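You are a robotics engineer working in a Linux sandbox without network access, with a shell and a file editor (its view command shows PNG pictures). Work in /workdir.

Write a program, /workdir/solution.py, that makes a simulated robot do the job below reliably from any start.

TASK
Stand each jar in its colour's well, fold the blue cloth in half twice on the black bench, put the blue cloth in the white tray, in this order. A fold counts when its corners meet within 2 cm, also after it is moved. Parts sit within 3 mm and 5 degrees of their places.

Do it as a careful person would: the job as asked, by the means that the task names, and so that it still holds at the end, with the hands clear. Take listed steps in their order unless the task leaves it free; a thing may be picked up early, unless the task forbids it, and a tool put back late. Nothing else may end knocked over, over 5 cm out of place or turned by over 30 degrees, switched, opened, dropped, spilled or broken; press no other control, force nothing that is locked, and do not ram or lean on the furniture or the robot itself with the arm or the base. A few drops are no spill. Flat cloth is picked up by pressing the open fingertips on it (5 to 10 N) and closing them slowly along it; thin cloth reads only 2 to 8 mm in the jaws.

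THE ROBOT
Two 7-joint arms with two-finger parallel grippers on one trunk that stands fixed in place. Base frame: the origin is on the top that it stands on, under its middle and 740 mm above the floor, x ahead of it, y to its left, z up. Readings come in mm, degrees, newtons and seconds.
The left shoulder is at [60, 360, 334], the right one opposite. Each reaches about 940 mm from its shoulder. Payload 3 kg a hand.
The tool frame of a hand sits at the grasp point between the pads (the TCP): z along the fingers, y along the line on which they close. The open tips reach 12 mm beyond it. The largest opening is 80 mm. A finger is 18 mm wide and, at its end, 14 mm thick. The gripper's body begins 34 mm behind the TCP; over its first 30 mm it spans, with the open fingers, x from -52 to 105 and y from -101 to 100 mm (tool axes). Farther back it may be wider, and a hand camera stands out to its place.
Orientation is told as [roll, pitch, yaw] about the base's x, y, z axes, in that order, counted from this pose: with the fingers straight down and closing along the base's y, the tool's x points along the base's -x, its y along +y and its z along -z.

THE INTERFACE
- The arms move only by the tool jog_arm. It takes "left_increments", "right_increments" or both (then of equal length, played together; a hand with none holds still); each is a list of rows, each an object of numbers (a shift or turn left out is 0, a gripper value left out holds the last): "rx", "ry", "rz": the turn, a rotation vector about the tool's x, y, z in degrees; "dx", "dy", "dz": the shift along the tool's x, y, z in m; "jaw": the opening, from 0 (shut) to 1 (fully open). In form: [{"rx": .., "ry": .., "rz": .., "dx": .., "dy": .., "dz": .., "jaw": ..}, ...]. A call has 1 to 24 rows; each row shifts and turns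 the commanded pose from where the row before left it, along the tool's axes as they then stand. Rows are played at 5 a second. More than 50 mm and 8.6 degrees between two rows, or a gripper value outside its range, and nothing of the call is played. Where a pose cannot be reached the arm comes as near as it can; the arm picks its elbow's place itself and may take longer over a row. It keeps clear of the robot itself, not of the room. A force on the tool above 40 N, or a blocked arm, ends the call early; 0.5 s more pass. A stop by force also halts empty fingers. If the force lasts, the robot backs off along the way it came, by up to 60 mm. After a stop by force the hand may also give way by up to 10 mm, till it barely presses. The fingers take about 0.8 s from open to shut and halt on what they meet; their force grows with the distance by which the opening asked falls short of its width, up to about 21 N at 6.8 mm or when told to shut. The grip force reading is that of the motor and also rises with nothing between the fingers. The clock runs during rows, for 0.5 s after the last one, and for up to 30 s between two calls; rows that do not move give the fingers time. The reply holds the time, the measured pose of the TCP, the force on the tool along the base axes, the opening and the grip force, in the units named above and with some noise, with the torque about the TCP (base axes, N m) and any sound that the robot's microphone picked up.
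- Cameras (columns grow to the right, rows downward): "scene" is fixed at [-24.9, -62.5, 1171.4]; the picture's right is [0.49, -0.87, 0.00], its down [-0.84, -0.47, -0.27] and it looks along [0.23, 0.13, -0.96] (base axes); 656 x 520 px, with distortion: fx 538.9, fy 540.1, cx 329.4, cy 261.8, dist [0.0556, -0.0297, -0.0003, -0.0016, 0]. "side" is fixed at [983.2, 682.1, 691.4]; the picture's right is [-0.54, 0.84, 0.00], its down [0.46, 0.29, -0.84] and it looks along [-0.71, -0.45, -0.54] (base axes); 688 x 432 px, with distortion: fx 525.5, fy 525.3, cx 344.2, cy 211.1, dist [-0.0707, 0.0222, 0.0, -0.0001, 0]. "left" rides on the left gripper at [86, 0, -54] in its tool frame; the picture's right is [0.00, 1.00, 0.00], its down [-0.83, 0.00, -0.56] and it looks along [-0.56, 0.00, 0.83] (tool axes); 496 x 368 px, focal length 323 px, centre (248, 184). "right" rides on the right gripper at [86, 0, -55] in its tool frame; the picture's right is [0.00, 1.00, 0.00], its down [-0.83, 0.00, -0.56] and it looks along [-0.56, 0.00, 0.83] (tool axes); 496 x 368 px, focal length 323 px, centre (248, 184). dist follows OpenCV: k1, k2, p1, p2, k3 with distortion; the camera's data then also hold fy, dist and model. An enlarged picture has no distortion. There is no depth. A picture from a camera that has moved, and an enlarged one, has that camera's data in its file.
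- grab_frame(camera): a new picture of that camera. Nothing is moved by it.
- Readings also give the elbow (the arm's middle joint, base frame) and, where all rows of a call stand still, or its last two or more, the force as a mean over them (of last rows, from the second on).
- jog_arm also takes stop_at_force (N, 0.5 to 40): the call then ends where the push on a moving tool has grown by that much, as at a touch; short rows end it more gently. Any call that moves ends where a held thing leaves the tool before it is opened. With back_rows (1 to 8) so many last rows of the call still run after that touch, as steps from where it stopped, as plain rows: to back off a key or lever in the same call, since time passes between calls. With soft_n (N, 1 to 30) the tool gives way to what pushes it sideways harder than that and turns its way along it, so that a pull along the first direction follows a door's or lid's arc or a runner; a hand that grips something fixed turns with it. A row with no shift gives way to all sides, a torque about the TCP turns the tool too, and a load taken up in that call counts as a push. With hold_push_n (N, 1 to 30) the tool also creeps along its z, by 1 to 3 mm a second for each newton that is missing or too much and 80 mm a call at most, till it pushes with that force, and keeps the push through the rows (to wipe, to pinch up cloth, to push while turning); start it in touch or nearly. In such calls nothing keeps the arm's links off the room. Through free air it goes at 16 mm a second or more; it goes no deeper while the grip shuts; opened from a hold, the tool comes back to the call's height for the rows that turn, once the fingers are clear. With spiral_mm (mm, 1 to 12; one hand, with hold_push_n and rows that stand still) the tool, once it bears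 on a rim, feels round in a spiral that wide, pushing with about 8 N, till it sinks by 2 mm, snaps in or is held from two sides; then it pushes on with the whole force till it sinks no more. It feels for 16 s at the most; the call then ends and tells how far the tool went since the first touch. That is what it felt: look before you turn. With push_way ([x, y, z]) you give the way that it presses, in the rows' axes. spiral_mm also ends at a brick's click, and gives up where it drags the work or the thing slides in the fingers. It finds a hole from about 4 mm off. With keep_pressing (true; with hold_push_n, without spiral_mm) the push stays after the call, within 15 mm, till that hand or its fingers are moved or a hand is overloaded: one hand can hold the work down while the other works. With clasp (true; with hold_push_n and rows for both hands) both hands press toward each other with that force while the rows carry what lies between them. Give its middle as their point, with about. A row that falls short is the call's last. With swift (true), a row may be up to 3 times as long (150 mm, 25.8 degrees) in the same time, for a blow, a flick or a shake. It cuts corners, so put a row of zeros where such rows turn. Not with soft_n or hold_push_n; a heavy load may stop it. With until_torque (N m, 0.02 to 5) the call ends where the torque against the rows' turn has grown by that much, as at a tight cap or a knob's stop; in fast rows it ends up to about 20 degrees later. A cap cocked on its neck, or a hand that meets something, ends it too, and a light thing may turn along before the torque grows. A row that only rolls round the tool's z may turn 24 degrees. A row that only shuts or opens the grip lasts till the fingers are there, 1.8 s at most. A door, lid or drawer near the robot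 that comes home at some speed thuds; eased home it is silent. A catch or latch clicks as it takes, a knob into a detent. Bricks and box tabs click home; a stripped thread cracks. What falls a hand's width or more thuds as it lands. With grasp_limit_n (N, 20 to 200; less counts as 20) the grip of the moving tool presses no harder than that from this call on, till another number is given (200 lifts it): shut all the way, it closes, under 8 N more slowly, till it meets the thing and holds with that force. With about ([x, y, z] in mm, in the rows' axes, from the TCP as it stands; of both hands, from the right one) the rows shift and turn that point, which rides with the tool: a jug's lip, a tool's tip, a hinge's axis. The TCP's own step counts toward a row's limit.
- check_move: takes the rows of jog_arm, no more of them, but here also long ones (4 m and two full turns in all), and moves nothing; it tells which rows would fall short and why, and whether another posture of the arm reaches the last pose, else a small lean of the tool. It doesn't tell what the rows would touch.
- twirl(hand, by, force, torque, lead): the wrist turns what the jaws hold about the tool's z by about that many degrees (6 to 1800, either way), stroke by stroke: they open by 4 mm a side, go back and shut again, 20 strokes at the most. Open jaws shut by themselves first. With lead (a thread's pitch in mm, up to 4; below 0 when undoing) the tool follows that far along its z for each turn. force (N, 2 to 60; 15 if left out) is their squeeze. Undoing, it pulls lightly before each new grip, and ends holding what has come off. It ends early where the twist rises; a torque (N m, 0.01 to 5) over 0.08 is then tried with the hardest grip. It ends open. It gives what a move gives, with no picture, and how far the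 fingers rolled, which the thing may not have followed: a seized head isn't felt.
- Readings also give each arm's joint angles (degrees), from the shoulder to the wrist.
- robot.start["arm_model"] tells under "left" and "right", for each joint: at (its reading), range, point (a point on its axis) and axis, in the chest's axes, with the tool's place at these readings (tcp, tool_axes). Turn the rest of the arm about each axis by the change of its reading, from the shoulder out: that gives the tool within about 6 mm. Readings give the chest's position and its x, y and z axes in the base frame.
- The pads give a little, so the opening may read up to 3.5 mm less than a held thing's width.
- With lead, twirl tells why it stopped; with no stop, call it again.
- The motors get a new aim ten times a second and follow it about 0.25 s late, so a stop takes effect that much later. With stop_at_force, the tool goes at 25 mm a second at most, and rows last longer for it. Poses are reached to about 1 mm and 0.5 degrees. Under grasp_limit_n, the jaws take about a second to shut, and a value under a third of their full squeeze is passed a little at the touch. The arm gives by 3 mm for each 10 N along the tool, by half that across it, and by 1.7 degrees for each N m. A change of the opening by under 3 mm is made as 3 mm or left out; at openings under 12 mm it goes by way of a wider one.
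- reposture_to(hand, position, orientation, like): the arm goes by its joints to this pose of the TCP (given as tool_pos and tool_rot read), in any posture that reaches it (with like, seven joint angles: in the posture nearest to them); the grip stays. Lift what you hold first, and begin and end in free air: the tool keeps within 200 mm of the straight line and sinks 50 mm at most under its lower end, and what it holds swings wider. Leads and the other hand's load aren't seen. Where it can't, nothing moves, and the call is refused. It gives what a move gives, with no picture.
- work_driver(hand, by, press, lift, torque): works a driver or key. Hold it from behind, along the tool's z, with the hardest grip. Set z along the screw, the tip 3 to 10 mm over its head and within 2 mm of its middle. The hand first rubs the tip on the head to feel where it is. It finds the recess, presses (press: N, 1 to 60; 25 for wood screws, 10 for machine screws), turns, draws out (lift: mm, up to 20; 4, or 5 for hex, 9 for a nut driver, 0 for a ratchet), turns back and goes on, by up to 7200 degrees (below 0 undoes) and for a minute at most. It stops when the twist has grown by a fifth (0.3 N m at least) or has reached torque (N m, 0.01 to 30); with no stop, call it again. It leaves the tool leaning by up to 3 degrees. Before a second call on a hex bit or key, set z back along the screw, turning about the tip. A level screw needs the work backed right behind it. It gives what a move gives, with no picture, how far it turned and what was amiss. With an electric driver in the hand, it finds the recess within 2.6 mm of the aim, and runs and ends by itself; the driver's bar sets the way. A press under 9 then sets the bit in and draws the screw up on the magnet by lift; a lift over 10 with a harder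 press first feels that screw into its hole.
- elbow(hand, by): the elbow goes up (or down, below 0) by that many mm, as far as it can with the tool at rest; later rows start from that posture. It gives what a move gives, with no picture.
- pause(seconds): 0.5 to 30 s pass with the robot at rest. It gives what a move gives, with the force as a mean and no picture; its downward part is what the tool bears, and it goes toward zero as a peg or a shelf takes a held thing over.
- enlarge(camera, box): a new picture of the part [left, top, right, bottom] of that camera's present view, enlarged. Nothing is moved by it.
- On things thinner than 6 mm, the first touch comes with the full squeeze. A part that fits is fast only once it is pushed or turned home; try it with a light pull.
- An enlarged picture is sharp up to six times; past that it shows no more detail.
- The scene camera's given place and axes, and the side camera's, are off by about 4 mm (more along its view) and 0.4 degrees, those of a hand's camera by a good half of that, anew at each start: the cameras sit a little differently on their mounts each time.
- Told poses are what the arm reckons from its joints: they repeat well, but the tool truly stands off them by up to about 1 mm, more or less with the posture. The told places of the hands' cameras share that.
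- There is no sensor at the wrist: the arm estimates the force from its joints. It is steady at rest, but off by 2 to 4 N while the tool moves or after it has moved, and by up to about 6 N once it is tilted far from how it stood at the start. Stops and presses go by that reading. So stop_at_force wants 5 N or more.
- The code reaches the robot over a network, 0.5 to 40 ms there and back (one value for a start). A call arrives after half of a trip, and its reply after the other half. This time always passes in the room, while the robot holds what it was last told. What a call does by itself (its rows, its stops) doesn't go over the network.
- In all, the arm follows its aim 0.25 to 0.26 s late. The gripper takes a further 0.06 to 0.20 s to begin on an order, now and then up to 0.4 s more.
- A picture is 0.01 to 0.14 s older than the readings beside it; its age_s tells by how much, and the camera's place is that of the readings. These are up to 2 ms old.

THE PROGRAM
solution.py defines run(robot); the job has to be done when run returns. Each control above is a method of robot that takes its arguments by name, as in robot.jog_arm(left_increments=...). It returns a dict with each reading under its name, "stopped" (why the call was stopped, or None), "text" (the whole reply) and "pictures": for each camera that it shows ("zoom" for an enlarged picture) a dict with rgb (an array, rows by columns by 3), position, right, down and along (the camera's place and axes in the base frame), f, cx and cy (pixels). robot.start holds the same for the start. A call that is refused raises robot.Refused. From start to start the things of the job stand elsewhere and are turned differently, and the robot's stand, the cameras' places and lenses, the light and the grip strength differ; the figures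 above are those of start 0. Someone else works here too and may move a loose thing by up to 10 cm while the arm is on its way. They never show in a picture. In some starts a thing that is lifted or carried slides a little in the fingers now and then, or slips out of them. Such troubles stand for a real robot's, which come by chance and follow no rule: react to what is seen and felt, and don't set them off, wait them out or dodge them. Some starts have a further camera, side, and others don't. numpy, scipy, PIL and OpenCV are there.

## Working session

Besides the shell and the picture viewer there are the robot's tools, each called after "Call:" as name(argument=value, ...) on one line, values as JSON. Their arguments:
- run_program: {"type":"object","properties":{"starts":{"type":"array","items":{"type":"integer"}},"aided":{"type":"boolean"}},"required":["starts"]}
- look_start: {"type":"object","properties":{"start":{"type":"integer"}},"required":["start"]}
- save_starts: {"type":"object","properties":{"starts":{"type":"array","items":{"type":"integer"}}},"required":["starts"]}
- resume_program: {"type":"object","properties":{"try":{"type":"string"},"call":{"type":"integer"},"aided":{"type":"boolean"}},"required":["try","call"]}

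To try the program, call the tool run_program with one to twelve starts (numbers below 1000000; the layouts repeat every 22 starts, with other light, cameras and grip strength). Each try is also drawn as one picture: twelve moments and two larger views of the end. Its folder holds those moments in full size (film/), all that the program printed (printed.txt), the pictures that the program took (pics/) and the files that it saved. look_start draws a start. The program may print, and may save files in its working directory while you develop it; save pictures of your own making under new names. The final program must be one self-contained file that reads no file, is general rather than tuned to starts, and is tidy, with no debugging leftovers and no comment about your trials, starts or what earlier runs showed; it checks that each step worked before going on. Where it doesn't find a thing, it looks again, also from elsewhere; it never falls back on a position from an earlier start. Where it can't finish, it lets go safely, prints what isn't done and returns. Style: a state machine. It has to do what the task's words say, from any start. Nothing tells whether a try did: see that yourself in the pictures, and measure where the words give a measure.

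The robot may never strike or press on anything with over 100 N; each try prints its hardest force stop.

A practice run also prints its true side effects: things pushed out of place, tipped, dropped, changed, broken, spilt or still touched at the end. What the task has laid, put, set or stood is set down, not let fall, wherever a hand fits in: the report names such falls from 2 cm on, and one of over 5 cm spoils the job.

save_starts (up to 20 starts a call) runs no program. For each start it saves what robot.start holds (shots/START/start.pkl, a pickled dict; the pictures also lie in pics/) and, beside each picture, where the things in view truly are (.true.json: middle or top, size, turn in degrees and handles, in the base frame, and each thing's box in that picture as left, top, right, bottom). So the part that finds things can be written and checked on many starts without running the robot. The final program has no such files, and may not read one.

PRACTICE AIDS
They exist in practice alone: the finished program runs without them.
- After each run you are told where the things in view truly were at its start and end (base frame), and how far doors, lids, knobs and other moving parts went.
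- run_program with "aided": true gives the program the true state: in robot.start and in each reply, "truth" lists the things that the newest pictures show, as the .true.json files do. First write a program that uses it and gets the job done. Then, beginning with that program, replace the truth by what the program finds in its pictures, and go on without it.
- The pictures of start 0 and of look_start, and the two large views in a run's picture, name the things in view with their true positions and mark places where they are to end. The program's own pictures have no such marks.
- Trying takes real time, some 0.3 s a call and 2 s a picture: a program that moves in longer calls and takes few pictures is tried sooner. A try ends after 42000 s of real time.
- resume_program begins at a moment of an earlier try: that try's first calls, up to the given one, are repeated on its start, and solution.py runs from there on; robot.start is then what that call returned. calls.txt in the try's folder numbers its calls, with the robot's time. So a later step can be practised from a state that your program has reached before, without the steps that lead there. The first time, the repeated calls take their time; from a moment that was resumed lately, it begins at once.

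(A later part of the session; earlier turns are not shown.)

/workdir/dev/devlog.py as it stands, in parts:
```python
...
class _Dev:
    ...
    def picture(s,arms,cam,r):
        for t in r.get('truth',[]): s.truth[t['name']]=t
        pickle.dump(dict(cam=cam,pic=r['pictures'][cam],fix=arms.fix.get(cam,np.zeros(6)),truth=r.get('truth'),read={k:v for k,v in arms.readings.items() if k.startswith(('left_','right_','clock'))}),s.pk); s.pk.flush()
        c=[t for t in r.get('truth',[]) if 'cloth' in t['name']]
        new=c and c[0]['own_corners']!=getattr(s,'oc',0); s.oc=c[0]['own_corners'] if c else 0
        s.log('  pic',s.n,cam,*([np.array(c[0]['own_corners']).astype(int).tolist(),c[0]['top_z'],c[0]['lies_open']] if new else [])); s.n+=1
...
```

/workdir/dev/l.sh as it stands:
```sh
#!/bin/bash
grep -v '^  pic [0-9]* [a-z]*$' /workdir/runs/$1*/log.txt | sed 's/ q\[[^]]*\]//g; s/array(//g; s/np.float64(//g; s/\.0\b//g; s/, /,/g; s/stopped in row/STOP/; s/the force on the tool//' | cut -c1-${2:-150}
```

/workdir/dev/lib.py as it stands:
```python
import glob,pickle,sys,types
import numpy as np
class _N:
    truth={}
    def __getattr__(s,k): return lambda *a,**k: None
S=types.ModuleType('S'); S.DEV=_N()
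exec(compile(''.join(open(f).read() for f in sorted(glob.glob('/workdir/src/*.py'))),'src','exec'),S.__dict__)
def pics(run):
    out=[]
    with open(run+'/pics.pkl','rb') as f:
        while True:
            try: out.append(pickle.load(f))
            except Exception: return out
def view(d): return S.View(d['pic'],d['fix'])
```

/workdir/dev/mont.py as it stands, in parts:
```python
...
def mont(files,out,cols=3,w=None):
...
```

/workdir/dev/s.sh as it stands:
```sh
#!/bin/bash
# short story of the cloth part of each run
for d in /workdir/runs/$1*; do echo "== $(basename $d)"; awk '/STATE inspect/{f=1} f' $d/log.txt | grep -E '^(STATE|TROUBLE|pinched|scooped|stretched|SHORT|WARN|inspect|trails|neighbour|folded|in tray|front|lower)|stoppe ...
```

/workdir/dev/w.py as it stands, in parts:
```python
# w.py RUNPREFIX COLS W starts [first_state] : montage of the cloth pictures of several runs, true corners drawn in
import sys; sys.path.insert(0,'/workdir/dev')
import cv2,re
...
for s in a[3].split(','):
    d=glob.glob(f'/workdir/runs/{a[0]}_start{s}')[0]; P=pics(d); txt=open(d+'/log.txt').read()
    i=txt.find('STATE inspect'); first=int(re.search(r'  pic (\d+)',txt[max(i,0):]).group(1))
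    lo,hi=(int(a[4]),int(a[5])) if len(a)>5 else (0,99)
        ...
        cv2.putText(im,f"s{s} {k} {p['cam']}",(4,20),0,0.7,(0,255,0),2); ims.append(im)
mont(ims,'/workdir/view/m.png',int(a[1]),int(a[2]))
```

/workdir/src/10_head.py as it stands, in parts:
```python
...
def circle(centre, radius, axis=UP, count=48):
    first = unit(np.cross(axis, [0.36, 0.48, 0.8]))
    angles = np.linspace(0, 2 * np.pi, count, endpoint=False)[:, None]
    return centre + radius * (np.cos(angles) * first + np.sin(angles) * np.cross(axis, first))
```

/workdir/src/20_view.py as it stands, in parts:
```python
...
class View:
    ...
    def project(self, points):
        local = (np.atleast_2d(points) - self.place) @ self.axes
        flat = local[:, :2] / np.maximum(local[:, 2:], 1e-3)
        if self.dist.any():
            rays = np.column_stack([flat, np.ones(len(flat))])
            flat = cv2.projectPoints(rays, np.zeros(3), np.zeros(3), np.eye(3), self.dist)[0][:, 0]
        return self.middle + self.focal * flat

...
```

Call:
run_program(starts=[0,1,3,4,5,6,7,8,9,10,11,12], aided=true)

```text
start 0: the program ran to its end; ended at 297 s after 193 calls; force stops 0; side effects: pk cloth is still touched; picture: runs/031_start0/film.png
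truly, at the start (base frame, mm): rough paste jar middle [458.0, -19.0, 22.0], turned 77.0 degrees; coarse paste jar middle [306.0, 77.0, 22.0], turned -15.0 degrees; medium paste jar middle [220.0, -320.0, 22.0], turned -169.0 degrees; fine paste jar middle [330.0, -69.0, 22.0], turned 76.0 degrees; blue cloth middle [294.0, 280.0, 19.0], its own corners [[286.0, 163.0, 1.0], [239.0, 288.0, 1.0], [284.0, 389.0, 1.0], [322.0, 305.0, 61.0]], 26% lying open; black bench top [150.0, 200.0, 0.0], turned 90.0 degrees; tray top [339.0, 538.0, 4.0], turned 101.0 degrees; white tray middle [339.0, 538.0, 15.0], turned 101.0 degrees; paste holder middle [200.0, -120.0, 12.0], turned 90.0 degrees
truly, at the end (base frame, mm): rough paste jar middle [196.0, -210.0, 28.0], turned 62.0 degrees; coarse paste jar middle [196.0, -150.0, 28.0], turned -30.0 degrees; medium paste jar middle [196.0, -90.0, 28.0], turned -154.0 degrees; fine paste jar middle [196.0, -30.0, 28.0], turned 61.0 degrees; blue cloth middle [304.0, 11.0, 6.0], its own corners [[297.0, 227.0, 43.0], [375.0, -26.0, 3.0], [258.0, -209.0, 5.0], [444.0, 24.0, 3.0]], 43% lying open; black bench top [150.0, 200.0, 0.0], turned 90.0 degrees; tray top [339.0, 538.0, 4.0], turned 101.0 degrees; paste holder middle [200.0, -120.0, 12.0], turned 90.0 degrees; white tray middle [339.0, 538.0, 15.0], turned 101.0 degrees
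Not done: the cloth is not folded twice and in the tray.

start 1: the program ran to its end; ended at 297 s after 194 calls; force stops 0; side effects: pk cloth is still touched; picture: runs/031_start1/film.png
truly, at the start (base frame, mm): rough paste jar middle [262.0, -353.0, 22.0], turned -28.0 degrees; coarse paste jar middle [475.0, -121.0, 22.0], turned -122.0 degrees; medium paste jar middle [258.0, 77.0, 22.0], turned -80.0 degrees; fine paste jar middle [428.0, -6.0, 22.0], turned 133.0 degrees; blue cloth middle [354.0, 193.0, 21.0], its own corners [[333.0, 72.0, 1.0], [316.0, 200.0, 1.0], [420.0, 287.0, 1.0], [416.0, 233.0, 49.0]], 22% lying open; black bench top [150.0, 200.0, 0.0], turned 90.0 degrees; tray top [295.0, 574.0, 4.0], turned 59.0 degrees
truly, at the end (base frame, mm): rough paste jar middle [196.0, -209.0, 28.0], turned -28.0 degrees; coarse paste jar middle [196.0, -150.0, 28.0], turned -137.0 degrees; medium paste jar middle [196.0, -90.0, 28.0], turned -51.0 degrees; fine paste jar middle [196.0, -29.0, 28.0], turned 119.0 degrees; blue cloth middle [323.0, 21.0, 11.0], its own corners [[305.0, 168.0, 56.0], [490.0, 69.0, 3.0], [294.0, -180.0, 1.0], [314.0, -85.0, 1.0]], 53% lying open; black bench top [150.0, 200.0, 0.0], turned 90.0 degrees; tray top [295.0, 574.0, 4.0], turned 59.0 degrees; paste holder middle [200.0, -120.0, 12.0], turned 90.0 degrees; white tray middle [295.0, 574.0, 15.0], turned 59.0 degrees
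Not done: the cloth is not folded twice and in the tray.

start 3: the program ran to its end; ended at 296 s after 195 calls; force stops 0; side effects: pk cloth is still touched; picture: runs/031_start3/film.png
truly, at the start (base frame, mm): rough paste jar middle [371.0, -95.0, 22.0], turned -80.0 degrees; coarse paste jar middle [446.0, -146.0, 22.0], turned 13.0 degrees; medium paste jar middle [338.0, -217.0, 22.0], turned 34.0 degrees; fine paste jar middle [271.0, 12.0, 22.0], turned -176.0 degrees; blue cloth middle [297.0, 198.0, 22.0], its own corners [[275.0, 81.0, 1.0], [271.0, 218.0, 1.0], [353.0, 297.0, 1.0], [248.0, 239.0, 26.0]], 19% lying open; black bench top [150.0, 200.0, 0.0], turned 90.0 degrees; tray top [331.0, 557.0, 4.0], turned 84.0 degrees; white tray middle [331.0, 557.0, 15.0], turned 84.0 degrees
truly, at the end (base frame, mm): rough paste jar middle [196.0, -210.0, 28.0], turned -95.0 degrees; coarse paste jar middle [196.0, -150.0, 28.0], turned -2.0 degrees; medium paste jar middle [195.0, -90.0, 28.0], turned 19.0 degrees; fine paste jar middle [196.0, -30.0, 28.0], turned -161.0 degrees; blue cloth middle [399.0, -111.0, 12.0], its own corners [[389.0, 87.0, 1.0], [418.0, -42.0, 1.0], [399.0, -268.0, 34.0], [460.0, -161.0, 20.0]], 35% lying open; black bench top [150.0, 200.0, 0.0], turned 90.0 degrees; tray top [331.0, 557.0, 4.0], turned 84.0 degrees; paste holder middle [200.0, -120.0, 12.0], turned 90.0 degrees; white tray middle [331.0, 557.0, 15.0], turned 84.0 degrees
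Not done: the cloth is not folded twice and in the tray.

start 4: the program ran to its end; ended at 251 s after 195 calls; force stops 0; side effects: none; picture: runs/031_start4/film.png
truly, at the start (base frame, mm): rough paste jar middle [246.0, 75.0, 23.0], turned -139.0 degrees; coarse paste jar middle [296.0, -350.0, 22.0], turned -60.0 degrees; medium paste jar middle [317.0, 22.0, 22.0], turned -111.0 degrees; fine paste jar middle [426.0, -206.0, 22.0], turned 172.0 degrees; blue cloth middle [266.0, 177.0, 20.0], its own corners [[261.0, 82.0, 1.0], [228.0, 200.0, 1.0], [238.0, 293.0, 1.0], [267.0, 243.0, 26.0]], 24% lying open; black bench top [150.0, 150.0, 0.0], turned 90.0 degrees; tray top [305.0, 498.0, 4.0], turned 55.0 degrees
truly, at the end (base frame, mm): rough paste jar middle [271.0, 49.0, 17.0], turned -127.0 degrees; coarse paste jar middle [196.0, -200.0, 28.0], turned -75.0 degrees; medium paste jar middle [196.0, -139.0, 28.0], turned -126.0 degrees; fine paste jar middle [196.0, -80.0, 28.0], turned 157.0 degrees; blue cloth middle [265.0, 176.0, 19.0], its own corners [[254.0, 80.0, 1.0], [228.0, 200.0, 1.0], [238.0, 293.0, 1.0], [266.0, 241.0, 26.0]], 24% lying open; black bench top [150.0, 150.0, 0.0], turned 90.0 degrees; tray top [305.0, 498.0, 4.0], turned 55.0 degrees; paste holder middle [200.0, -170.0, 12.0], turned 90.0 degrees
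Not done: the jars are not all in their wells, and the cloth is not folded.

start 5: the program ran to its end; ended at 308 s after 207 calls; force stops 0; side effects: pk cloth is still touched; picture: runs/031_start5/film.png
truly, at the start (base frame, mm): rough paste jar middle [280.0, -317.0, 22.0], turned 120.0 degrees; coarse paste jar middle [466.0, -224.0, 22.0], turned -179.0 degrees; medium paste jar middle [378.0, -10.0, 22.0], turned 118.0 degrees; fine paste jar middle [382.0, -102.0, 22.0], turned 131.0 degrees; blue cloth middle [263.0, 199.0, 22.0], its own corners [[306.0, 86.0, 1.0], [248.0, 208.0, 1.0], [272.0, 300.0, 1.0], [255.0, 261.0, 27.0]], 22% lying open; black bench top [150.0, 200.0, 0.0], turned 90.0 degrees; tray top [291.0, 564.0, 4.0], turned 98.0 degrees
truly, at the end (base frame, mm): rough paste jar middle [196.0, -210.0, 28.0], turned 105.0 degrees; coarse paste jar middle [197.0, -150.0, 28.0], turned 166.0 degrees; medium paste jar middle [196.0, -90.0, 28.0], turned 103.0 degrees; fine paste jar middle [196.0, -30.0, 28.0], turned 116.0 degrees; blue cloth middle [310.0, -3.0, 17.0], its own corners [[327.0, 185.0, 5.0], [409.0, -44.0, 9.0], [300.0, -154.0, 43.0], [348.0, 69.0, 14.0]], 27% lying open; black bench top [150.0, 200.0, 0.0], turned 90.0 degrees; tray top [291.0, 564.0, 4.0], turned 98.0 degrees; paste holder middle [200.0, -120.0, 12.0], turned 90.0 degrees; white tray middle [291.0, 564.0, 15.0], turned 98.0 degrees
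Not done: the cloth is not folded twice and in the tray.

start 6: the program ran to its end; ended at 306 s after 203 calls; force stops 0; side effects: pk cloth is still touched; picture: runs/031_start6/film.png
truly, at the start (base frame, mm): rough paste jar middle [280.0, -146.0, 22.0], turned 24.0 degrees; coarse paste jar middle [315.0, -81.0, 22.0], turned 101.0 degrees; medium paste jar middle [444.0, -36.0, 22.0], turned 101.0 degrees; fine paste jar middle [218.0, 76.0, 22.0], turned 147.0 degrees; blue cloth middle [285.0, 243.0, 23.0], its own corners [[232.0, 141.0, 1.0], [253.0, 272.0, 1.0], [371.0, 316.0, 1.0], [245.0, 281.0, 27.0]], 19% lying open; black bench top [150.0, 200.0, 0.0], turned 90.0 degrees; tray top [261.0, 575.0, 4.0], turned 99.0 degrees; white tray middle [261.0, 575.0, 15.0], turned 99.0 degrees; paste holder middle [200.0, -120.0, 12.0], turned 90.0 degrees
truly, at the end (base frame, mm): rough paste jar middle [197.0, -210.0, 28.0], turned 84.0 degrees; coarse paste jar middle [196.0, -149.0, 28.0], turned 100.0 degrees; medium paste jar middle [197.0, -90.0, 28.0], turned 81.0 degrees; fine paste jar middle [197.0, -30.0, 28.0], turned 132.0 degrees; blue cloth middle [363.0, 23.0, 8.0], its own corners [[496.0, 184.0, 5.0], [489.0, -123.0, 14.0], [305.0, -126.0, 17.0], [268.0, 169.0, 1.0]], 70% lying open; black bench top [150.0, 200.0, 0.0], turned 90.0 degrees; tray top [261.0, 575.0, 4.0], turned 99.0 degrees; paste holder middle [200.0, -120.0, 12.0], turned 90.0 degrees
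Not done: the cloth is not folded twice and in the tray.

start 7: the program ran to its end; ended at 306 s after 202 calls; force stops 3, the hardest at 40 N; side effects: pk cloth is still touched; picture: runs/031_start7/film.png
truly, at the start (base frame, mm): rough paste jar middle [478.0, -82.0, 22.0], turned -85.0 degrees; coarse paste jar middle [193.0, 66.0, 22.0], turned -1.0 degrees; medium paste jar middle [340.0, -3.0, 22.0], turned 67.0 degrees; fine paste jar middle [331.0, -122.0, 22.0], turned -124.0 degrees; blue cloth middle [292.0, 240.0, 23.0], its own corners [[323.0, 128.0, 1.0], [262.0, 255.0, 1.0], [314.0, 360.0, 1.0], [240.0, 255.0, 44.0]], 19% lying open; black bench top [150.0, 200.0, 0.0], turned 90.0 degrees; tray top [327.0, 513.0, 4.0], turned 88.0 degrees; white tray middle [327.0, 513.0, 15.0], turned 88.0 degrees; paste holder middle [200.0, -120.0, 12.0], turned 90.0 degrees
truly, at the end (base frame, mm): rough paste jar middle [196.0, -210.0, 28.0], turned -100.0 degrees; coarse paste jar middle [196.0, -150.0, 28.0], turned -17.0 degrees; medium paste jar middle [196.0, -90.0, 28.0], turned 52.0 degrees; fine paste jar middle [196.0, -30.0, 28.0], turned -139.0 degrees; blue cloth middle [301.0, -12.0, 14.0], its own corners [[300.0, 201.0, 1.0], [362.0, 28.0, 10.0], [291.0, -183.0, 22.0], [389.0, -28.0, 2.0]], 32% lying open; black bench top [150.0, 200.0, 0.0], turned 90.0 degrees; tray top [327.0, 513.0, 4.0], turned 88.0 degrees; paste holder middle [200.0, -120.0, 12.0], turned 90.0 degrees; white tray middle [327.0, 513.0, 15.0], turned 88.0 degrees
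Not done: the cloth is not folded twice and in the tray.

start 8: the program ran to its end; ended at 291 s after 207 calls; force stops 0; side effects: pk cloth is still touched; picture: runs/031_start8/film.png
truly, at the start (base frame, mm): rough paste jar middle [289.0, -25.0, 22.0], turned -88.0 degrees; coarse paste jar middle [357.0, -228.0, 22.0], turned -55.0 degrees; medium paste jar middle [305.0, 78.0, 22.0], turned 106.0 degrees; fine paste jar middle [457.0, -10.0, 22.0], turned -155.0 degrees; blue cloth middle [302.0, 241.0, 25.0], its own corners [[289.0, 120.0, 1.0], [281.0, 258.0, 1.0], [365.0, 338.0, 1.0], [259.0, 304.0, 32.0]], 20% lying open; black bench top [150.0, 200.0, 0.0], turned 90.0 degrees; tray top [162.0, 574.0, 4.0], turned 71.0 degrees
truly, at the end (base frame, mm): rough paste jar middle [196.0, -210.0, 28.0], turned -62.0 degrees; coarse paste jar middle [196.0, -150.0, 28.0], turned -70.0 degrees; medium paste jar middle [196.0, -90.0, 28.0], turned 94.0 degrees; fine paste jar middle [197.0, -30.0, 28.0], turned -172.0 degrees; blue cloth middle [369.0, 126.0, 8.0], its own corners [[516.0, 211.0, 5.0], [211.0, 158.0, 1.0], [209.0, 156.0, 2.0], [522.0, 203.0, 4.0]], 46% lying open; black bench top [150.0, 200.0, 0.0], turned 90.0 degrees; tray top [162.0, 574.0, 4.0], turned 71.0 degrees; paste holder middle [200.0, -120.0, 12.0], turned 90.0 degrees
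Not done: the cloth is not folded twice and in the tray.

start 9: the program ran to its end; ended at 299 s after 202 calls; force stops 1, the hardest at 40 N; side effects: none; picture: runs/031_start9/film.png
truly, at the start (base frame, mm): rough paste jar middle [392.0, -279.0, 22.0], turned -111.0 degrees; coarse paste jar middle [370.0, -60.0, 22.0], turned -22.0 degrees; medium paste jar middle [212.0, 140.0, 22.0], turned -49.0 degrees; fine paste jar middle [316.0, -295.0, 22.0], turned -88.0 degrees; blue cloth middle [299.0, 249.0, 21.0], its own corners [[330.0, 136.0, 1.0], [271.0, 260.0, 1.0], [300.0, 352.0, 1.0], [256.0, 278.0, 39.0]], 19% lying open; black bench top [150.0, 200.0, 0.0], turned 90.0 degrees; tray top [237.0, 580.0, 4.0], turned 106.0 degrees
truly, at the end (base frame, mm): rough paste jar middle [196.0, -209.0, 28.0], turned -126.0 degrees; coarse paste jar middle [196.0, -150.0, 28.0], turned -37.0 degrees; medium paste jar middle [196.0, -90.0, 28.0], turned -64.0 degrees; fine paste jar middle [196.0, -30.0, 28.0], turned -103.0 degrees; blue cloth middle [387.0, 136.0, 3.0], its own corners [[545.0, 213.0, 8.0], [535.0, 222.0, 1.0], [225.0, 201.0, 1.0], [234.0, 201.0, 7.0]], 52% lying open; black bench top [150.0, 200.0, 0.0], turned 90.0 degrees; tray top [237.0, 580.0, 4.0], turned 106.0 degrees
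Not done: the cloth is not folded twice and in the tray.

start 10: the program ran to its end; ended at 350 s after 238 calls; force stops 0; side effects: none; picture: runs/031_start10/film.png
truly, at the start (base frame, mm): rough paste jar middle [310.0, -136.0, 22.0], turned -120.0 degrees; coarse paste jar middle [390.0, 62.0, 22.0], turned -57.0 degrees; medium paste jar middle [210.0, 71.0, 22.0], turned -87.0 degrees; fine paste jar middle [436.0, -76.0, 22.0], turned 79.0 degrees; blue cloth middle [355.0, 174.0, 28.0], its own corners [[400.0, 98.0, 1.0], [326.0, 185.0, 1.0], [380.0, 291.0, 1.0], [288.0, 220.0, 18.0]], 20% lying open; black bench top [150.0, 200.0, 0.0], turned 90.0 degrees; tray top [300.0, 508.0, 4.0], turned 86.0 degrees; white tray middle [300.0, 508.0, 15.0], turned 86.0 degrees; paste holder middle [200.0, -120.0, 12.0], turned 90.0 degrees
truly, at the end (base frame, mm): rough paste jar middle [196.0, -210.0, 28.0], turned -135.0 degrees; coarse paste jar middle [197.0, -150.0, 28.0], turned -12.0 degrees; medium paste jar middle [197.0, -90.0, 28.0], turned -102.0 degrees; fine paste jar middle [196.0, -30.0, 28.0], turned 64.0 degrees; blue cloth middle [299.0, 515.0, 10.0], its own corners [[390.0, 556.0, 8.0], [390.0, 562.0, 6.0], [396.0, 541.0, 5.0], [387.0, 566.0, 5.0]], 27% lying open; black bench top [150.0, 200.0, 0.0], turned 90.0 degrees; tray top [300.0, 508.0, 4.0], turned 86.0 degrees; white tray middle [300.0, 508.0, 15.0], turned 86.0 degrees

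start 11: the program ran to its end; ended at 320 s after 219 calls; force stops 0; side effects: pk cloth is still touched; picture: runs/031_start11/film.png
truly, at the start (base frame, mm): rough paste jar middle [390.0, 68.0, 22.0], turned -108.0 degrees; coarse paste jar middle [369.0, -300.0, 22.0], turned 98.0 degrees; medium paste jar middle [257.0, 49.0, 22.0], turned 177.0 degrees; fine paste jar middle [452.0, -168.0, 22.0], turned -110.0 degrees; blue cloth middle [338.0, 238.0, 21.0], its own corners [[312.0, 133.0, 4.0], [310.0, 264.0, 1.0], [394.0, 348.0, 1.0], [308.0, 280.0, 45.0]], 20% lying open; tray top [290.0, 522.0, 4.0], turned 58.0 degrees; white tray middle [290.0, 522.0, 15.0], turned 58.0 degrees
truly, at the end (base frame, mm): rough paste jar middle [197.0, -210.0, 28.0], turned -123.0 degrees; coarse paste jar middle [197.0, -150.0, 28.0], turned 83.0 degrees; medium paste jar middle [197.0, -90.0, 28.0], turned 161.0 degrees; fine paste jar middle [196.0, -31.0, 28.0], turned -125.0 degrees; blue cloth middle [441.0, 130.0, 10.0], its own corners [[518.0, 185.0, 14.0], [512.0, 188.0, 3.0], [546.0, 180.0, -1.0], [485.0, 200.0, 1.0]], 28% lying open; black bench top [150.0, 200.0, 0.0], turned 90.0 degrees; tray top [290.0, 522.0, 4.0], turned 58.0 degrees; paste holder middle [200.0, -120.0, 12.0], turned 90.0 degrees; white tray middle [290.0, 522.0, 15.0], turned 58.0 degrees
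Not done: the cloth is not folded twice and in the tray.

start 12: the program ran to its end; ended at 210 s after 194 calls; force stops 0; side effects: none; picture: runs/031_start12/film.png
truly, at the start (base frame, mm): rough paste jar middle [319.0, -172.0, 22.0], turned 83.0 degrees; coarse paste jar middle [223.0, -295.0, 22.0], turned 121.0 degrees; medium paste jar middle [404.0, -115.0, 22.0], turned 28.0 degrees; fine paste jar middle [378.0, -299.0, 22.0], turned -171.0 degrees; blue cloth middle [339.0, 203.0, 27.0], its own corners [[337.0, 80.0, 1.0], [324.0, 217.0, 1.0], [396.0, 297.0, 1.0], [315.0, 281.0, 40.0]], 18% lying open; black bench top [150.0, 200.0, 0.0], turned 90.0 degrees; tray top [280.0, 550.0, 4.0], turned 103.0 degrees
truly, at the end (base frame, mm): rough paste jar middle [197.0, -210.0, 28.0], turned 68.0 degrees; coarse paste jar middle [197.0, -149.0, 28.0], turned 121.0 degrees; medium paste jar middle [197.0, -90.0, 28.0], turned 6.0 degrees; fine paste jar middle [338.0, -52.0, 17.0], turned -114.0 degrees; blue cloth middle [339.0, 203.0, 27.0], its own corners [[337.0, 80.0, 1.0], [324.0, 217.0, 1.0], [396.0, 297.0, 1.0], [315.0, 281.0, 40.0]], 18% lying open; black bench top [150.0, 200.0, 0.0], turned 90.0 degrees; tray top [280.0, 550.0, 4.0], turned 103.0 degrees
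Not done: the jars are not all in their wells, and the cloth is not folded.
```

```bash
cd /workdir; sed -i "s/| tr '\\\\n' ' '/| grep -v 'hand): touch' | tr '\\\\n' ' '/" dev/s.sh; dev/s.sh 031 200 | sed 's/pinched /p/g; s/left/L/g; s/right/R/g; s/\[ */[/g; s/\.[0-9]* / /g; s/\.[0-9]*\]/]/g' | grep -v '^$'
```

```text
== 031_start0
 >inspect inspect 216 False False False 27
>pick_up pL [257 183 12] -117 5 4.8
>draw_out
>take_tail trails 343 pR [383 12 12] 112 5 4.3
>lay_in stretched 248 394 WARN posture L -29 WARN posture R 28
>take_neighbour inspect 458 False False False 45 neighbour [457 40] 245 pR [431 31 12] 141 0 0 pR [428 35 11] 142 3 3.2
>lay_in stretched 227 310.7
>take_neighbour inspect 299 False True True 82 neighbour [534 100] 250 t218 STOP 2 (R hand): the held thing L the tool pR [518 82 12] 170 14 0 pR [520.
>lay_in stretched 239 305.2
>take_neighbour inspect 299 True True True 83 neighbour [534 105] 248.2
>draw_out
>take_tail trails 446 pR [487 -81 12] 47 2 2.0
>lay_in stretched 351 397 WARN posture R -5
>take_neighbour 
== 031_start1
 >inspect inspect 282 True False False 22
>pick_up pL [310 94 13] -127 5 5.2
>draw_out
>take_tail trails 323 pR [358 24 12] 140 2 2.3
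>lay_in stretched 239 330.7
>take_neighbour inspect 412 False False False 42 neighbour [426 16] 219 pR [399 10 12] 128 12 12.0
>lay_in t169 STOP 4 (R hand): the held thing L the tool stretched 206 240 TROUBLE the cloth has slipped out
>recover
>draw_out
>take_tail trails 390 pR [369 -38 12] 143 5 2.5
>lay_in stretched 299 336.6
>take_neighbour inspect 352 False False False 30 neighbour [331 195] 32.3
>draw_out
>take_tail trails 366 pR [370 -8 12] 159 3 2.1
>lay_in stretched 269 288.5
>take_neighbour inspect 283 False True False 51 neighbour [471 48] 213 WARN posture L 90 WARN posture L 90 WARN posture L 90 WARN posture L 90 WARN posture L 90 WARN posture lef
>lay_in WARN posture L 79 SHORT 12 ['clock: 286.3', 'L hand out of reach, approached as far as the arm can: row 1 (row 1: joint 4 at its end (1 is at the shoulder); short by 18 mm and 1 degr
>recover WARN posture L 79 WARN posture L 79 WARN posture L 79
>draw_out WARN posture L 79 WARN posture L 76 SHORT 18 ['clock: 294.4', 'L hand out of reach, approached as far as the arm can: row 1 (row 1: joint 4 at its end (1 is at the shoulder); short 
>recover WARN posture L 76 WARN posture L 76
>draw_out 
== 031_start10
 >inspect inspect 228 False False False 20
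>pick_up pL [382 79 12] -52 13 3.6
>draw_out
>take_tail trails 291 pR [422 16 12] 21 5 2.2
>draw_out
>take_tail trails 331 pL [364 -37 12] -119 4 2.2
>lay_in stretched 223 288.9
>take_neighbour inspect 381 False False False 39 neighbour [436 2] 203 WARN posture R 86 WARN posture R 86 WARN posture R 86 WARN posture R 86 WARN posture R 86 WARN postur
>lay_in stretched 192 246.9
>take_neighbour inspect 313 True True True 66
>inspect inspect 314 True True True 70
>take_front_edge front {'L': 119.0), 'R': -165.0)} {'L': -44.5), 'R': -64.0)} scooped [2.0, 2]
>first_fold WARN arms 129 [3 4] lower edge {'L': 205.5, 'R': 195.5} lower edge {'L': 203.8, 'R': 196.2} lower edge {'L': 203.4, 'R': 197.1}
>check_fold folded? [5 9] 0.9
>take_front_edge front {'L': 188.6), 'R': 64.3)} {'L': 14.2), 'R': 22.8)} scooped [2.7, 2]
>second_fold lower edge {'L': 523.2, 'R': 517.6} lower edge {'L': 523.2, 'R': 519.1} lower edge {'L': 529.3, 'R': 518.8} lower edge {'L': 533.7, 'R': 519.5}
>check_fold folded? [7 9] 0.9
>look_for_tray
>look_again
>take_front_edge front {'L': 145.1)} {'L': 3.6)} scooped [4]
>lay_in_tray
>check_tray folded? [4 6] 0 in tray -19 True 
== 031_start11
 >inspect inspect 235 False False False 20
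>pick_up pL [309 162 14] -63 4 4.5
>draw_out
>take_tail trails 257 pR [427 36 12] 67 0 0 pR [432 40 11] 75 5 2.6
>draw_out
>take_tail trails 358 pL [362 16 13] -108 5 2.3
>lay_in stretched 278 341 WARN posture L -22
>take_neighbour inspect 430 False False False 40 neighbour [449 -11] 219 pL [421 -3 12] -134 4 2.3
>lay_in stretched 217 266.8
>take_neighbour inspect 315 True True True 73
>inspect inspect 315 True True True 76
>take_front_edge front {'L': 145.7), 'R': -138.0)} {'L': -30.3), 'R': -56.7)} scooped [2.0, 2]
>first_fold WARN arms 130 [3 4] lower edge {'L': 208.3, 'R': 196.9} lower edge {'L': 206.8, 'R': 197.1} lower edge {'L': 206.7, 'R': 198.3}
>check_fold folded? [6 12] 0.9
>take_front_edge front {'L': 189.9), 'R': 66.7)} {'L': 18.9), 'R': 24.6)} scooped [2.7, 2]
>second_fold lower edge {'L': 531.0, 'R': 518.8} lower edge {'L': 542.1, 'R': 527.3} TROUBLE the lower half does not lie as it should
>recover
>draw_out 
== 031_start12
== 031_start3
 >inspect inspect 261 True False False 20
>pick_up pL [261 119 15] 0 3 3.8
>draw_out
>take_tail trails 283 pR [343 12 12] 123 5 3.2
>draw_out
>take_tail trails 323 pL [385 -20 12] -138 2 2.2
>lay_in stretched 238 274.0
>take_neighbour inspect 326 True False False 48 neighbour [443 -75] 157 WARN posture R 72 WARN posture R 72 TROUBLE the hands would come too close
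>recover WARN posture R 72 WARN posture R 72 WARN posture R 72
>draw_out WARN posture R 73
>take_tail trails 325 pL [414 1 12] -96 6 3.0
>lay_in stretched 264 318 WARN posture L -137
>take_neighbour inspect 357 False False False 31 neighbour [382 -61] 129 WARN posture R 71 WARN posture R 70 TROUBLE the hands would come too close
>recover WARN posture R 71 WARN posture R 71
>draw_out WARN posture R 71
>take_tail trails 344 pL [413 18 12] -84 5 3.4
>lay_in stretched 278 329.3
>take_neighbour inspect 420 False False False 32 neighbour [392 -60] 140 WARN posture R 69 WARN posture R 70 TROUBLE the hands would come too close
>recover WARN posture R 70 WARN posture R 70
>draw_out WARN posture R 70
>take_tail 
== 031_start4
== 031_start5
 >inspect inspect 219 False False False 24
>pick_up pL [266 102 14] -136 7 4.4
>draw_out
>take_tail trails 292 pR [371 -0 12] 134 3 2.5
>draw_out
>take_tail trails 331 pL [371 -18 12] -147 2 1.9
>lay_in stretched 242 262.6
>take_neighbour inspect 315 True True True 74
>inspect inspect 315 True True True 75
>take_front_edge front {'L': 200.0), 'R': -84.3)} {'L': -56.9), 'R': -36.2)} scooped [1.7, 1]
>first_fold WARN arms 131 [3 4] lower edge {'L': 189.0, 'R': 187.7} lower edge {'L': 186.0, 'R': 187.9} lower edge {'L': 181.5, 'R': 189.6} lower edge {'L': 183.0, 'R':
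>check_fold folded? [4 16] 0.9
>pick_up pL [517 48 12] -92 13 13.1
>draw_out
>take_tail trails 290 pR [381 -0 12] 60 5 3.0
>draw_out
>take_tail trails 332 pL [325 4 13] -82 7 3.2
>lay_in stretched 275 311 WARN posture L -19
>take_neighbour 
== 031_start6
 >inspect inspect 164 False False False 20
>pick_up WARN posture L 3 pL [233 174 13] -91 9 3.8
>draw_out
>take_tail trails 262 pR [425 36 12] 137 3 2.4
>draw_out
>take_tail trails 370 pL [434 6 12] -130 3 1.8
>lay_in stretched 268 336.6
>take_neighbour inspect 323 True False False 48 neighbour [442 -82] 170 WARN posture R 71 WARN posture R 71 WARN posture R 71 WARN arms 159 [4 4] WARN posture R 71 WARN arm
>lay_in WARN posture R -10 WARN arms 144 [4 4] t223 STOP 4 (L hand): the arm was blocked (arm near the other arm) TROUBLE a move ended early: stopped in row 4 (L hand): the arm was blo
>recover WARN posture R -9 WARN arms 144 [4 4] WARN posture R -9 WARN arms 145 [5 4] WARN posture R -9 WARN arms 144 [5 4]
>draw_out WARN posture R -9
>take_tail trails 372 pL [402 3 12] -20 7 3.8
>lay_in stretched 263 274.0
>take_neighbour inspect 353 False False False 33 neighbour [383 36] 193 pL [333 39 14] -88 5 1.8
>lay_in stretched 215 229.5
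>take_neighbour 
== 031_start7
 >inspect inspect 263 True False False 20
>pick_up t97 STOP 1 (L hand): passed its limit at 40 N t100 STOP 5 (L hand): passed its limit at 40 N t102 STOP 3 (L hand): passed its limit at 40 N pL [285 141 12] -82 
>draw_out
>take_tail trails 172 pR [406 118 12] 87 5 3.4
>draw_out
>take_tail trails 364 pL [377 26 12] -98 4 2.8
>lay_in stretched 287 345 WARN posture L -14
>take_neighbour inspect 459 False False False 30 neighbour [394 -41] 163 WARN posture R 72 WARN posture R 73 TROUBLE the hands would come too close
>recover WARN posture R 73 WARN posture R 73
>draw_out WARN posture R 73
>take_tail trails 368 pL [422 5 12] -48 0 0 pL [428 12 11] -51 5 2.4
>lay_in stretched 272 308 WARN posture L -127
>take_neighbour inspect 429 False False False 36 neighbour [389 -29] 154 WARN posture R 83 WARN posture R 83 TROUBLE the hands would come too close
>recover WARN posture R 83 WARN posture R 83
>draw_out WARN posture R 84 WARN posture R 75 SHORT 18 ['clock: 257.5', 'R hand out of reach, approached as far as the arm can: row 1 (row 1: joint 4 at its end (1 is at the shoulder); sho
>recover WARN posture R 75 WARN posture R 75
>draw_out WARN posture R 73 SHORT 18 ['clock: 259.9', 'R hand out of reach, approached as far as the arm can: row 1 (row 1: joint 4 at its end (1 is at the shoulder); short by 26 mm and 1 
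>recover WARN posture R 73 WARN posture R 73
>draw_out
>take_tail trails 364 pL [326 18 13] -87 4 2.5
>lay_in stretched 288 340.3
>take_neighbour 
== 031_start8
 >inspect inspect 262 True False False 19
>pick_up pL [283 154 15] -80 13 13.0
>draw_out
>take_tail trails 346 pR [456 8 12] 170 5 5.1
>lay_in stretched 256 262.0
>take_neighbour inspect 258 True True False 56 neighbour [508 74] 226 pR [482 55 12] 168 11 2.6
>lay_in stretched 206 279.6
>take_neighbour inspect 317 True True True 76 WARN posture L -33
>inspect WARN posture L -33 inspect 318 True True True 78
>take_front_edge front {'L': 171.9), 'R': -114.7)} {'L': -42.4), 'R': -12.8)} scooped [1.6, 2]
>first_fold WARN posture R -126 WARN arms 126 [3 4] lower edge {'L': 217.1, 'R': 213.5} lower edge {'L': 214.8, 'R': 211.2} lower edge {'L': 215.4, 'R': 209.9} SHORT 3 ['c
>recover SHORT 2 ['clock: 261.8', 'L hand out of reach, approached as far as the arm can: row 2 (row 2: the arm would meet the other arm; short by 23 mm and 0 degrees)', "L joints allow a tu
>inspect inspect 157 False True True 52
>pick_up pL [250 69 13 ] -88 5 5.2
>draw_out 
== 031_start9
 >inspect inspect 250 False False False 20
>pick_up t126 STOP 9 (L hand): passed its limit at 40 N pL [301 151 12] -85 6 4.6
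>draw_out
>take_tail trails 220 pR [365 86 12] 26 0 0 pR [377 71 11] 148 3 3.7
>draw_out
>take_tail trails 330 pL [398 7 12] -87 3 3.9
>lay_in stretched 266 326 WARN posture L 2
>take_neighbour inspect 455 True False False 36 neighbour [435 11] 222 pL [407 16 12] -124 2 2.3
>lay_in stretched 205 264.7
>take_neighbour inspect 310 True True True 69
>inspect inspect 309 True True True 70
>take_front_edge front {'L': 159.3), 'R': -120.3)} {'L': -50.5), 'R': -40.0)} scooped [1.8, 1]
>first_fold WARN posture R -139 WARN arms 130 [3 4] lower edge {'L': 220.4, 'R': 205.5} lower edge {'L': 219.3, 'R': 206.1} lower edge {'L': 220.7, 'R': 206.7} WARN arms 1
>check_fold folded? [7 20] 0.9
>pick_up 
```

```bash
cd /workdir && for s in 4 12; do echo == $s; dev/l.sh 031_start$s 140 | awk '/TROUBLE/{n++} n<2' | grep -v '^STATE survey\|^survey' | grep -B26 -A4 -m1 'TROUBLE' | sed 's/ R \[490,-600,400\].*o[0-9.]*//'; done
```

```text
== 4
STATE grasp_jar
  t53.5 (3s) L [318,23,62][0,0,-105] F[0,0,-1] o59.8 R [490,-599,400][0,0,0] F[-1,-1,2] o60.1 
  t55.1 (3s) L [318,23,38][0,0,-105] F[1,0,-1] o59.8 
grasp yellow [317.7  22.4] [318.  24.] False
  t56.8 (6s) L [318,23,38][0,0,-105] F[1,0,-1] o33.1 
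STATE carry_jar
  t59.6 (11s) L [196,-139,76][0,0,-120] F[3,3,0] o32.8 R [490,-599,400][0,0,0] F[-1,-1,1] o60.1 
STATE seat_jar
seat yellow [ 196.6 -140.1] [ 196.7 -139.9] [-0.4 -0.7]
  t60.4 (4s) L [197,-139,67][0,0,-120] F[1,1,0] o32.8 R [490,-599,400][0,0,0] F[0,-1,2] o60.1 
  t62.2 (6s) L [197,-139,56][0,0,-120] F[0,0,-1] o32.8 R [490,-599,400][0,0,0] F[0,-1,1] o60.1 
  t63.7 (6s) L [197,-138,44][0,0,-120] F[1,1,-1] o32.8 R [490,-599,400][0,0,0] F[-1,-1,2] o60.1 
STATE release_jar
  t64.7 (3s) L [197,-138,44][0,0,-120] F[1,2,0] o46.1 R [490,-599,400][0,0,0] F[-1,-1,2] o60.1 
  t65.7 (3s) L [197,-138,130][0,0,-120] F[0,0,-1] o46.1 R [490,-599,400][0,0,0] F[0,-1,1] o60.1 
released yellow {'yellow','green','red'} {'purple': [249.5, 73.6])} {'rough paste jar': ([246,75,23],6),'coarse paste jar': ([196,-200,28],0
STATE choose_jar
STATE approach_jar
  t68.4 (7s) L [250,74,86][0,0,-150] F[0,1,1] o59.8 R [491,-600,400][0,0,0] F[0,0,0] o60.1 
STATE grasp_jar
  t69.2 (5s) L [246,73,63][0,0,-150] F[2,1,0] o59.8 R [491,-600,400][0,0,0] F[0,-1,1] o60.1 
  t70.7 (15s) L [246,73,38][0,0,-150] F[0,-1,-2] o59.8 R [491,-600,400][0,0,0] F[0,-1,1] o60.1 
grasp purple [246.   72.8] [246.8  73.9] False
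  t71.9 (13s) L [246,73,38][0,0,-150] F[1,-1,-3] o32.8 R [491,-600,400][0,0,0] F[0,-1,1] o60.1 
STATE carry_jar
  t73.1 (10s) L [250,44,101][0,0,-147] F[1,1,-2] o0 R [491,-599,400][0,0,0] F[0,-1,1] o60.1 STOP 3 (left hand): the held thing left the tool
TROUBLE a move ended early: STOP 3 (left hand): the held thing left the tool; the commanded pose is now the measured one
STATE recover
  t74.4 (3s) L [250,44,101][0,0,-147] F[1,1,-3] o50 R [491,-599,400][0,0,0] F[0,-1,1] o60.1 
  t75.5 (2s) L [251,44,180][0,0,-147] F[0,1,-3] o50 R [491,-599,400][0,0,0] F[1,-1,2] o60.1 
  t79.6 (9s) L [510,199,300][0,34,0] F[1,-3,-2] o59.8 R [510,-261,300][0,34,0] F[-2,-1,-2] o60.1 
== 12
  t1.8 (5s) L [440,420,360][0,34,0] F[0,2,2] o59.9 R [440,-110,360][0,34,0] F[1,0,-2] o59.9 
  pic 0 right [[337,80,1],[324,217,1],[396,297,1],[315,281,40]] 83 0.18
STATE calibrate
  t5.9 (13s) L [440,420,360][0,34,0] F[0,2,1] o59.9 R [490,-599,400][0,0,0] F[1,0,0] o59.9 
  t9.8 (13s) L [239,-127,382][0,34,-10] F[-2,0,2] o59.9 R [490,-598,400][0,0,0] F[2,0,0] o59.9 
  t11.6 (6s) L [200,-121,121][0,10,-30] F[-1,-1,4] o59.9 R [490,-598,400][0,0,0] F[2,0,0] o59.9 
  t15.4 (11s) L [191,-128,120][0,15,-130] F[0,0,1] o59.9 R [490,-598,400][0,0,0] F[2,0,0] o59.9 
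  t17 (5s) L [239,-84,310][0,15,-140] F[0,-1,1] o59.9 R [490,-598,400][0,0,0] F[2,0,0] o59.9 
fix [-0.1 -0.1  3.2 -0.1 -0.2  0.1]
STATE choose_jar
STATE approach_jar
  t19.9 (9s) L [377,-298,86][0,0,-105] F[0,1,1] o59.9 R [490,-598,400][0,0,0] F[2,0,0] o59.9 
STATE grasp_jar
  t20.7 (3s) L [381,-298,62][0,0,-105] F[-1,1,2] o59.9 R [490,-598,400][0,0,0] F[2,0,1] o59.9 
  t22.2 (4s) L [381,-298,38][0,0,-105] F[0,1,3] o59.9 R [490,-598,400][0,0,0] F[2,0,0] o59.9 
grasp green [ 380.1 -298. ] [ 380.5 -296.5] False
  t23.9 (8s) L [381,-298,38][0,0,-105] F[0,1,3] o33.7 R [490,-598,400][0,0,0] F[2,0,0] o59.9 
STATE carry_jar
  t26.9 (12s) L [280,-28,98][0,0,-120] F[1,-1,1] o0 R [490,-598,400][0,0,0] F[3,1,0] o59.9 STOP 13 (left hand): the held thing left the tool
TROUBLE a move ended early: STOP 13 (left hand): the held thing left the tool; the commanded pose is now the measured one
STATE recover
  t28.2 (3s) L [280,-28,98][0,0,-120] F[2,-1,2] o50 R [490,-598,400][0,0,0] F[3,1,0] o59.9 
  t29.2 (3s) L [280,-28,180][0,0,-120] F[1,-1,2] o50 R [490,-598,400][0,0,0] F[3,1,0] o59.9 
  t33.5 (10s) L [510,201,300][0,34,0] F[-1,3,3] o59.9 R [510,-263,300][0,34,0] F[-1,0,-1] o59.9 
```

```bash
cd /workdir && cat > dev/w2.py <<'EOF'
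# w2.py RUNPREFIX COLS W starts STATE[,STATE] [which] : the k-th picture(s) taken in these states
import sys; sys.path.insert(0,'/workdir/dev')
import cv2,re
from lib import *; from mont import mont
a=sys.argv[1:]; ims=[]
want={x.split(':')[0]:[int(k) for k in x.split(':')[1:]] or [0] for x in a[4].split(',')}
for s in a[3].split(','):
    d=glob.glob(f'/workdir/runs/{a[0]}_start{s}')[0]; P=pics(d); st=None; n=0
    for l in open(d+'/log.txt'):
        if l.startswith('STATE'): st=l.split()[1]; n=0
        m=re.match(r'  pic (\d+)',l)
        if m:
            if n in want.get(st,[]):
                k=int(m[1]); p=P[k]; im=p['pic']['rgb'][...,::-1].copy(); v=view(p)
                for t in p['truth'] or []:
                    if 'cloth' in t['name']:
                        for j,c in enumerate(v.project(np.array(t['own_corners']))):
                            if abs(c).max()<2000:
                                cv2.circle(im,tuple(map(int,c)),3,(0,0,255),-1); cv2.putText(im,str(j),(int(c[0])+5,int(c[1])-3),0,0.6,(0,255,255),2)
                if p['cam']=='side': im=im[20:330,60:478]
                cv2.putText(im,f"s{s} {k} {st}",(4,20),0,0.6,(0,255,0),2); ims.append(cv2.resize(im,(496,368)))
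            n+=1
mont(ims,'/workdir/view/m.png',int(a[1]),int(a[2]))
EOF
python3 dev/w2.py 031 6 300 0,1,3,6,7 lay_in,take_neighbour
```

```text
(no output)
```

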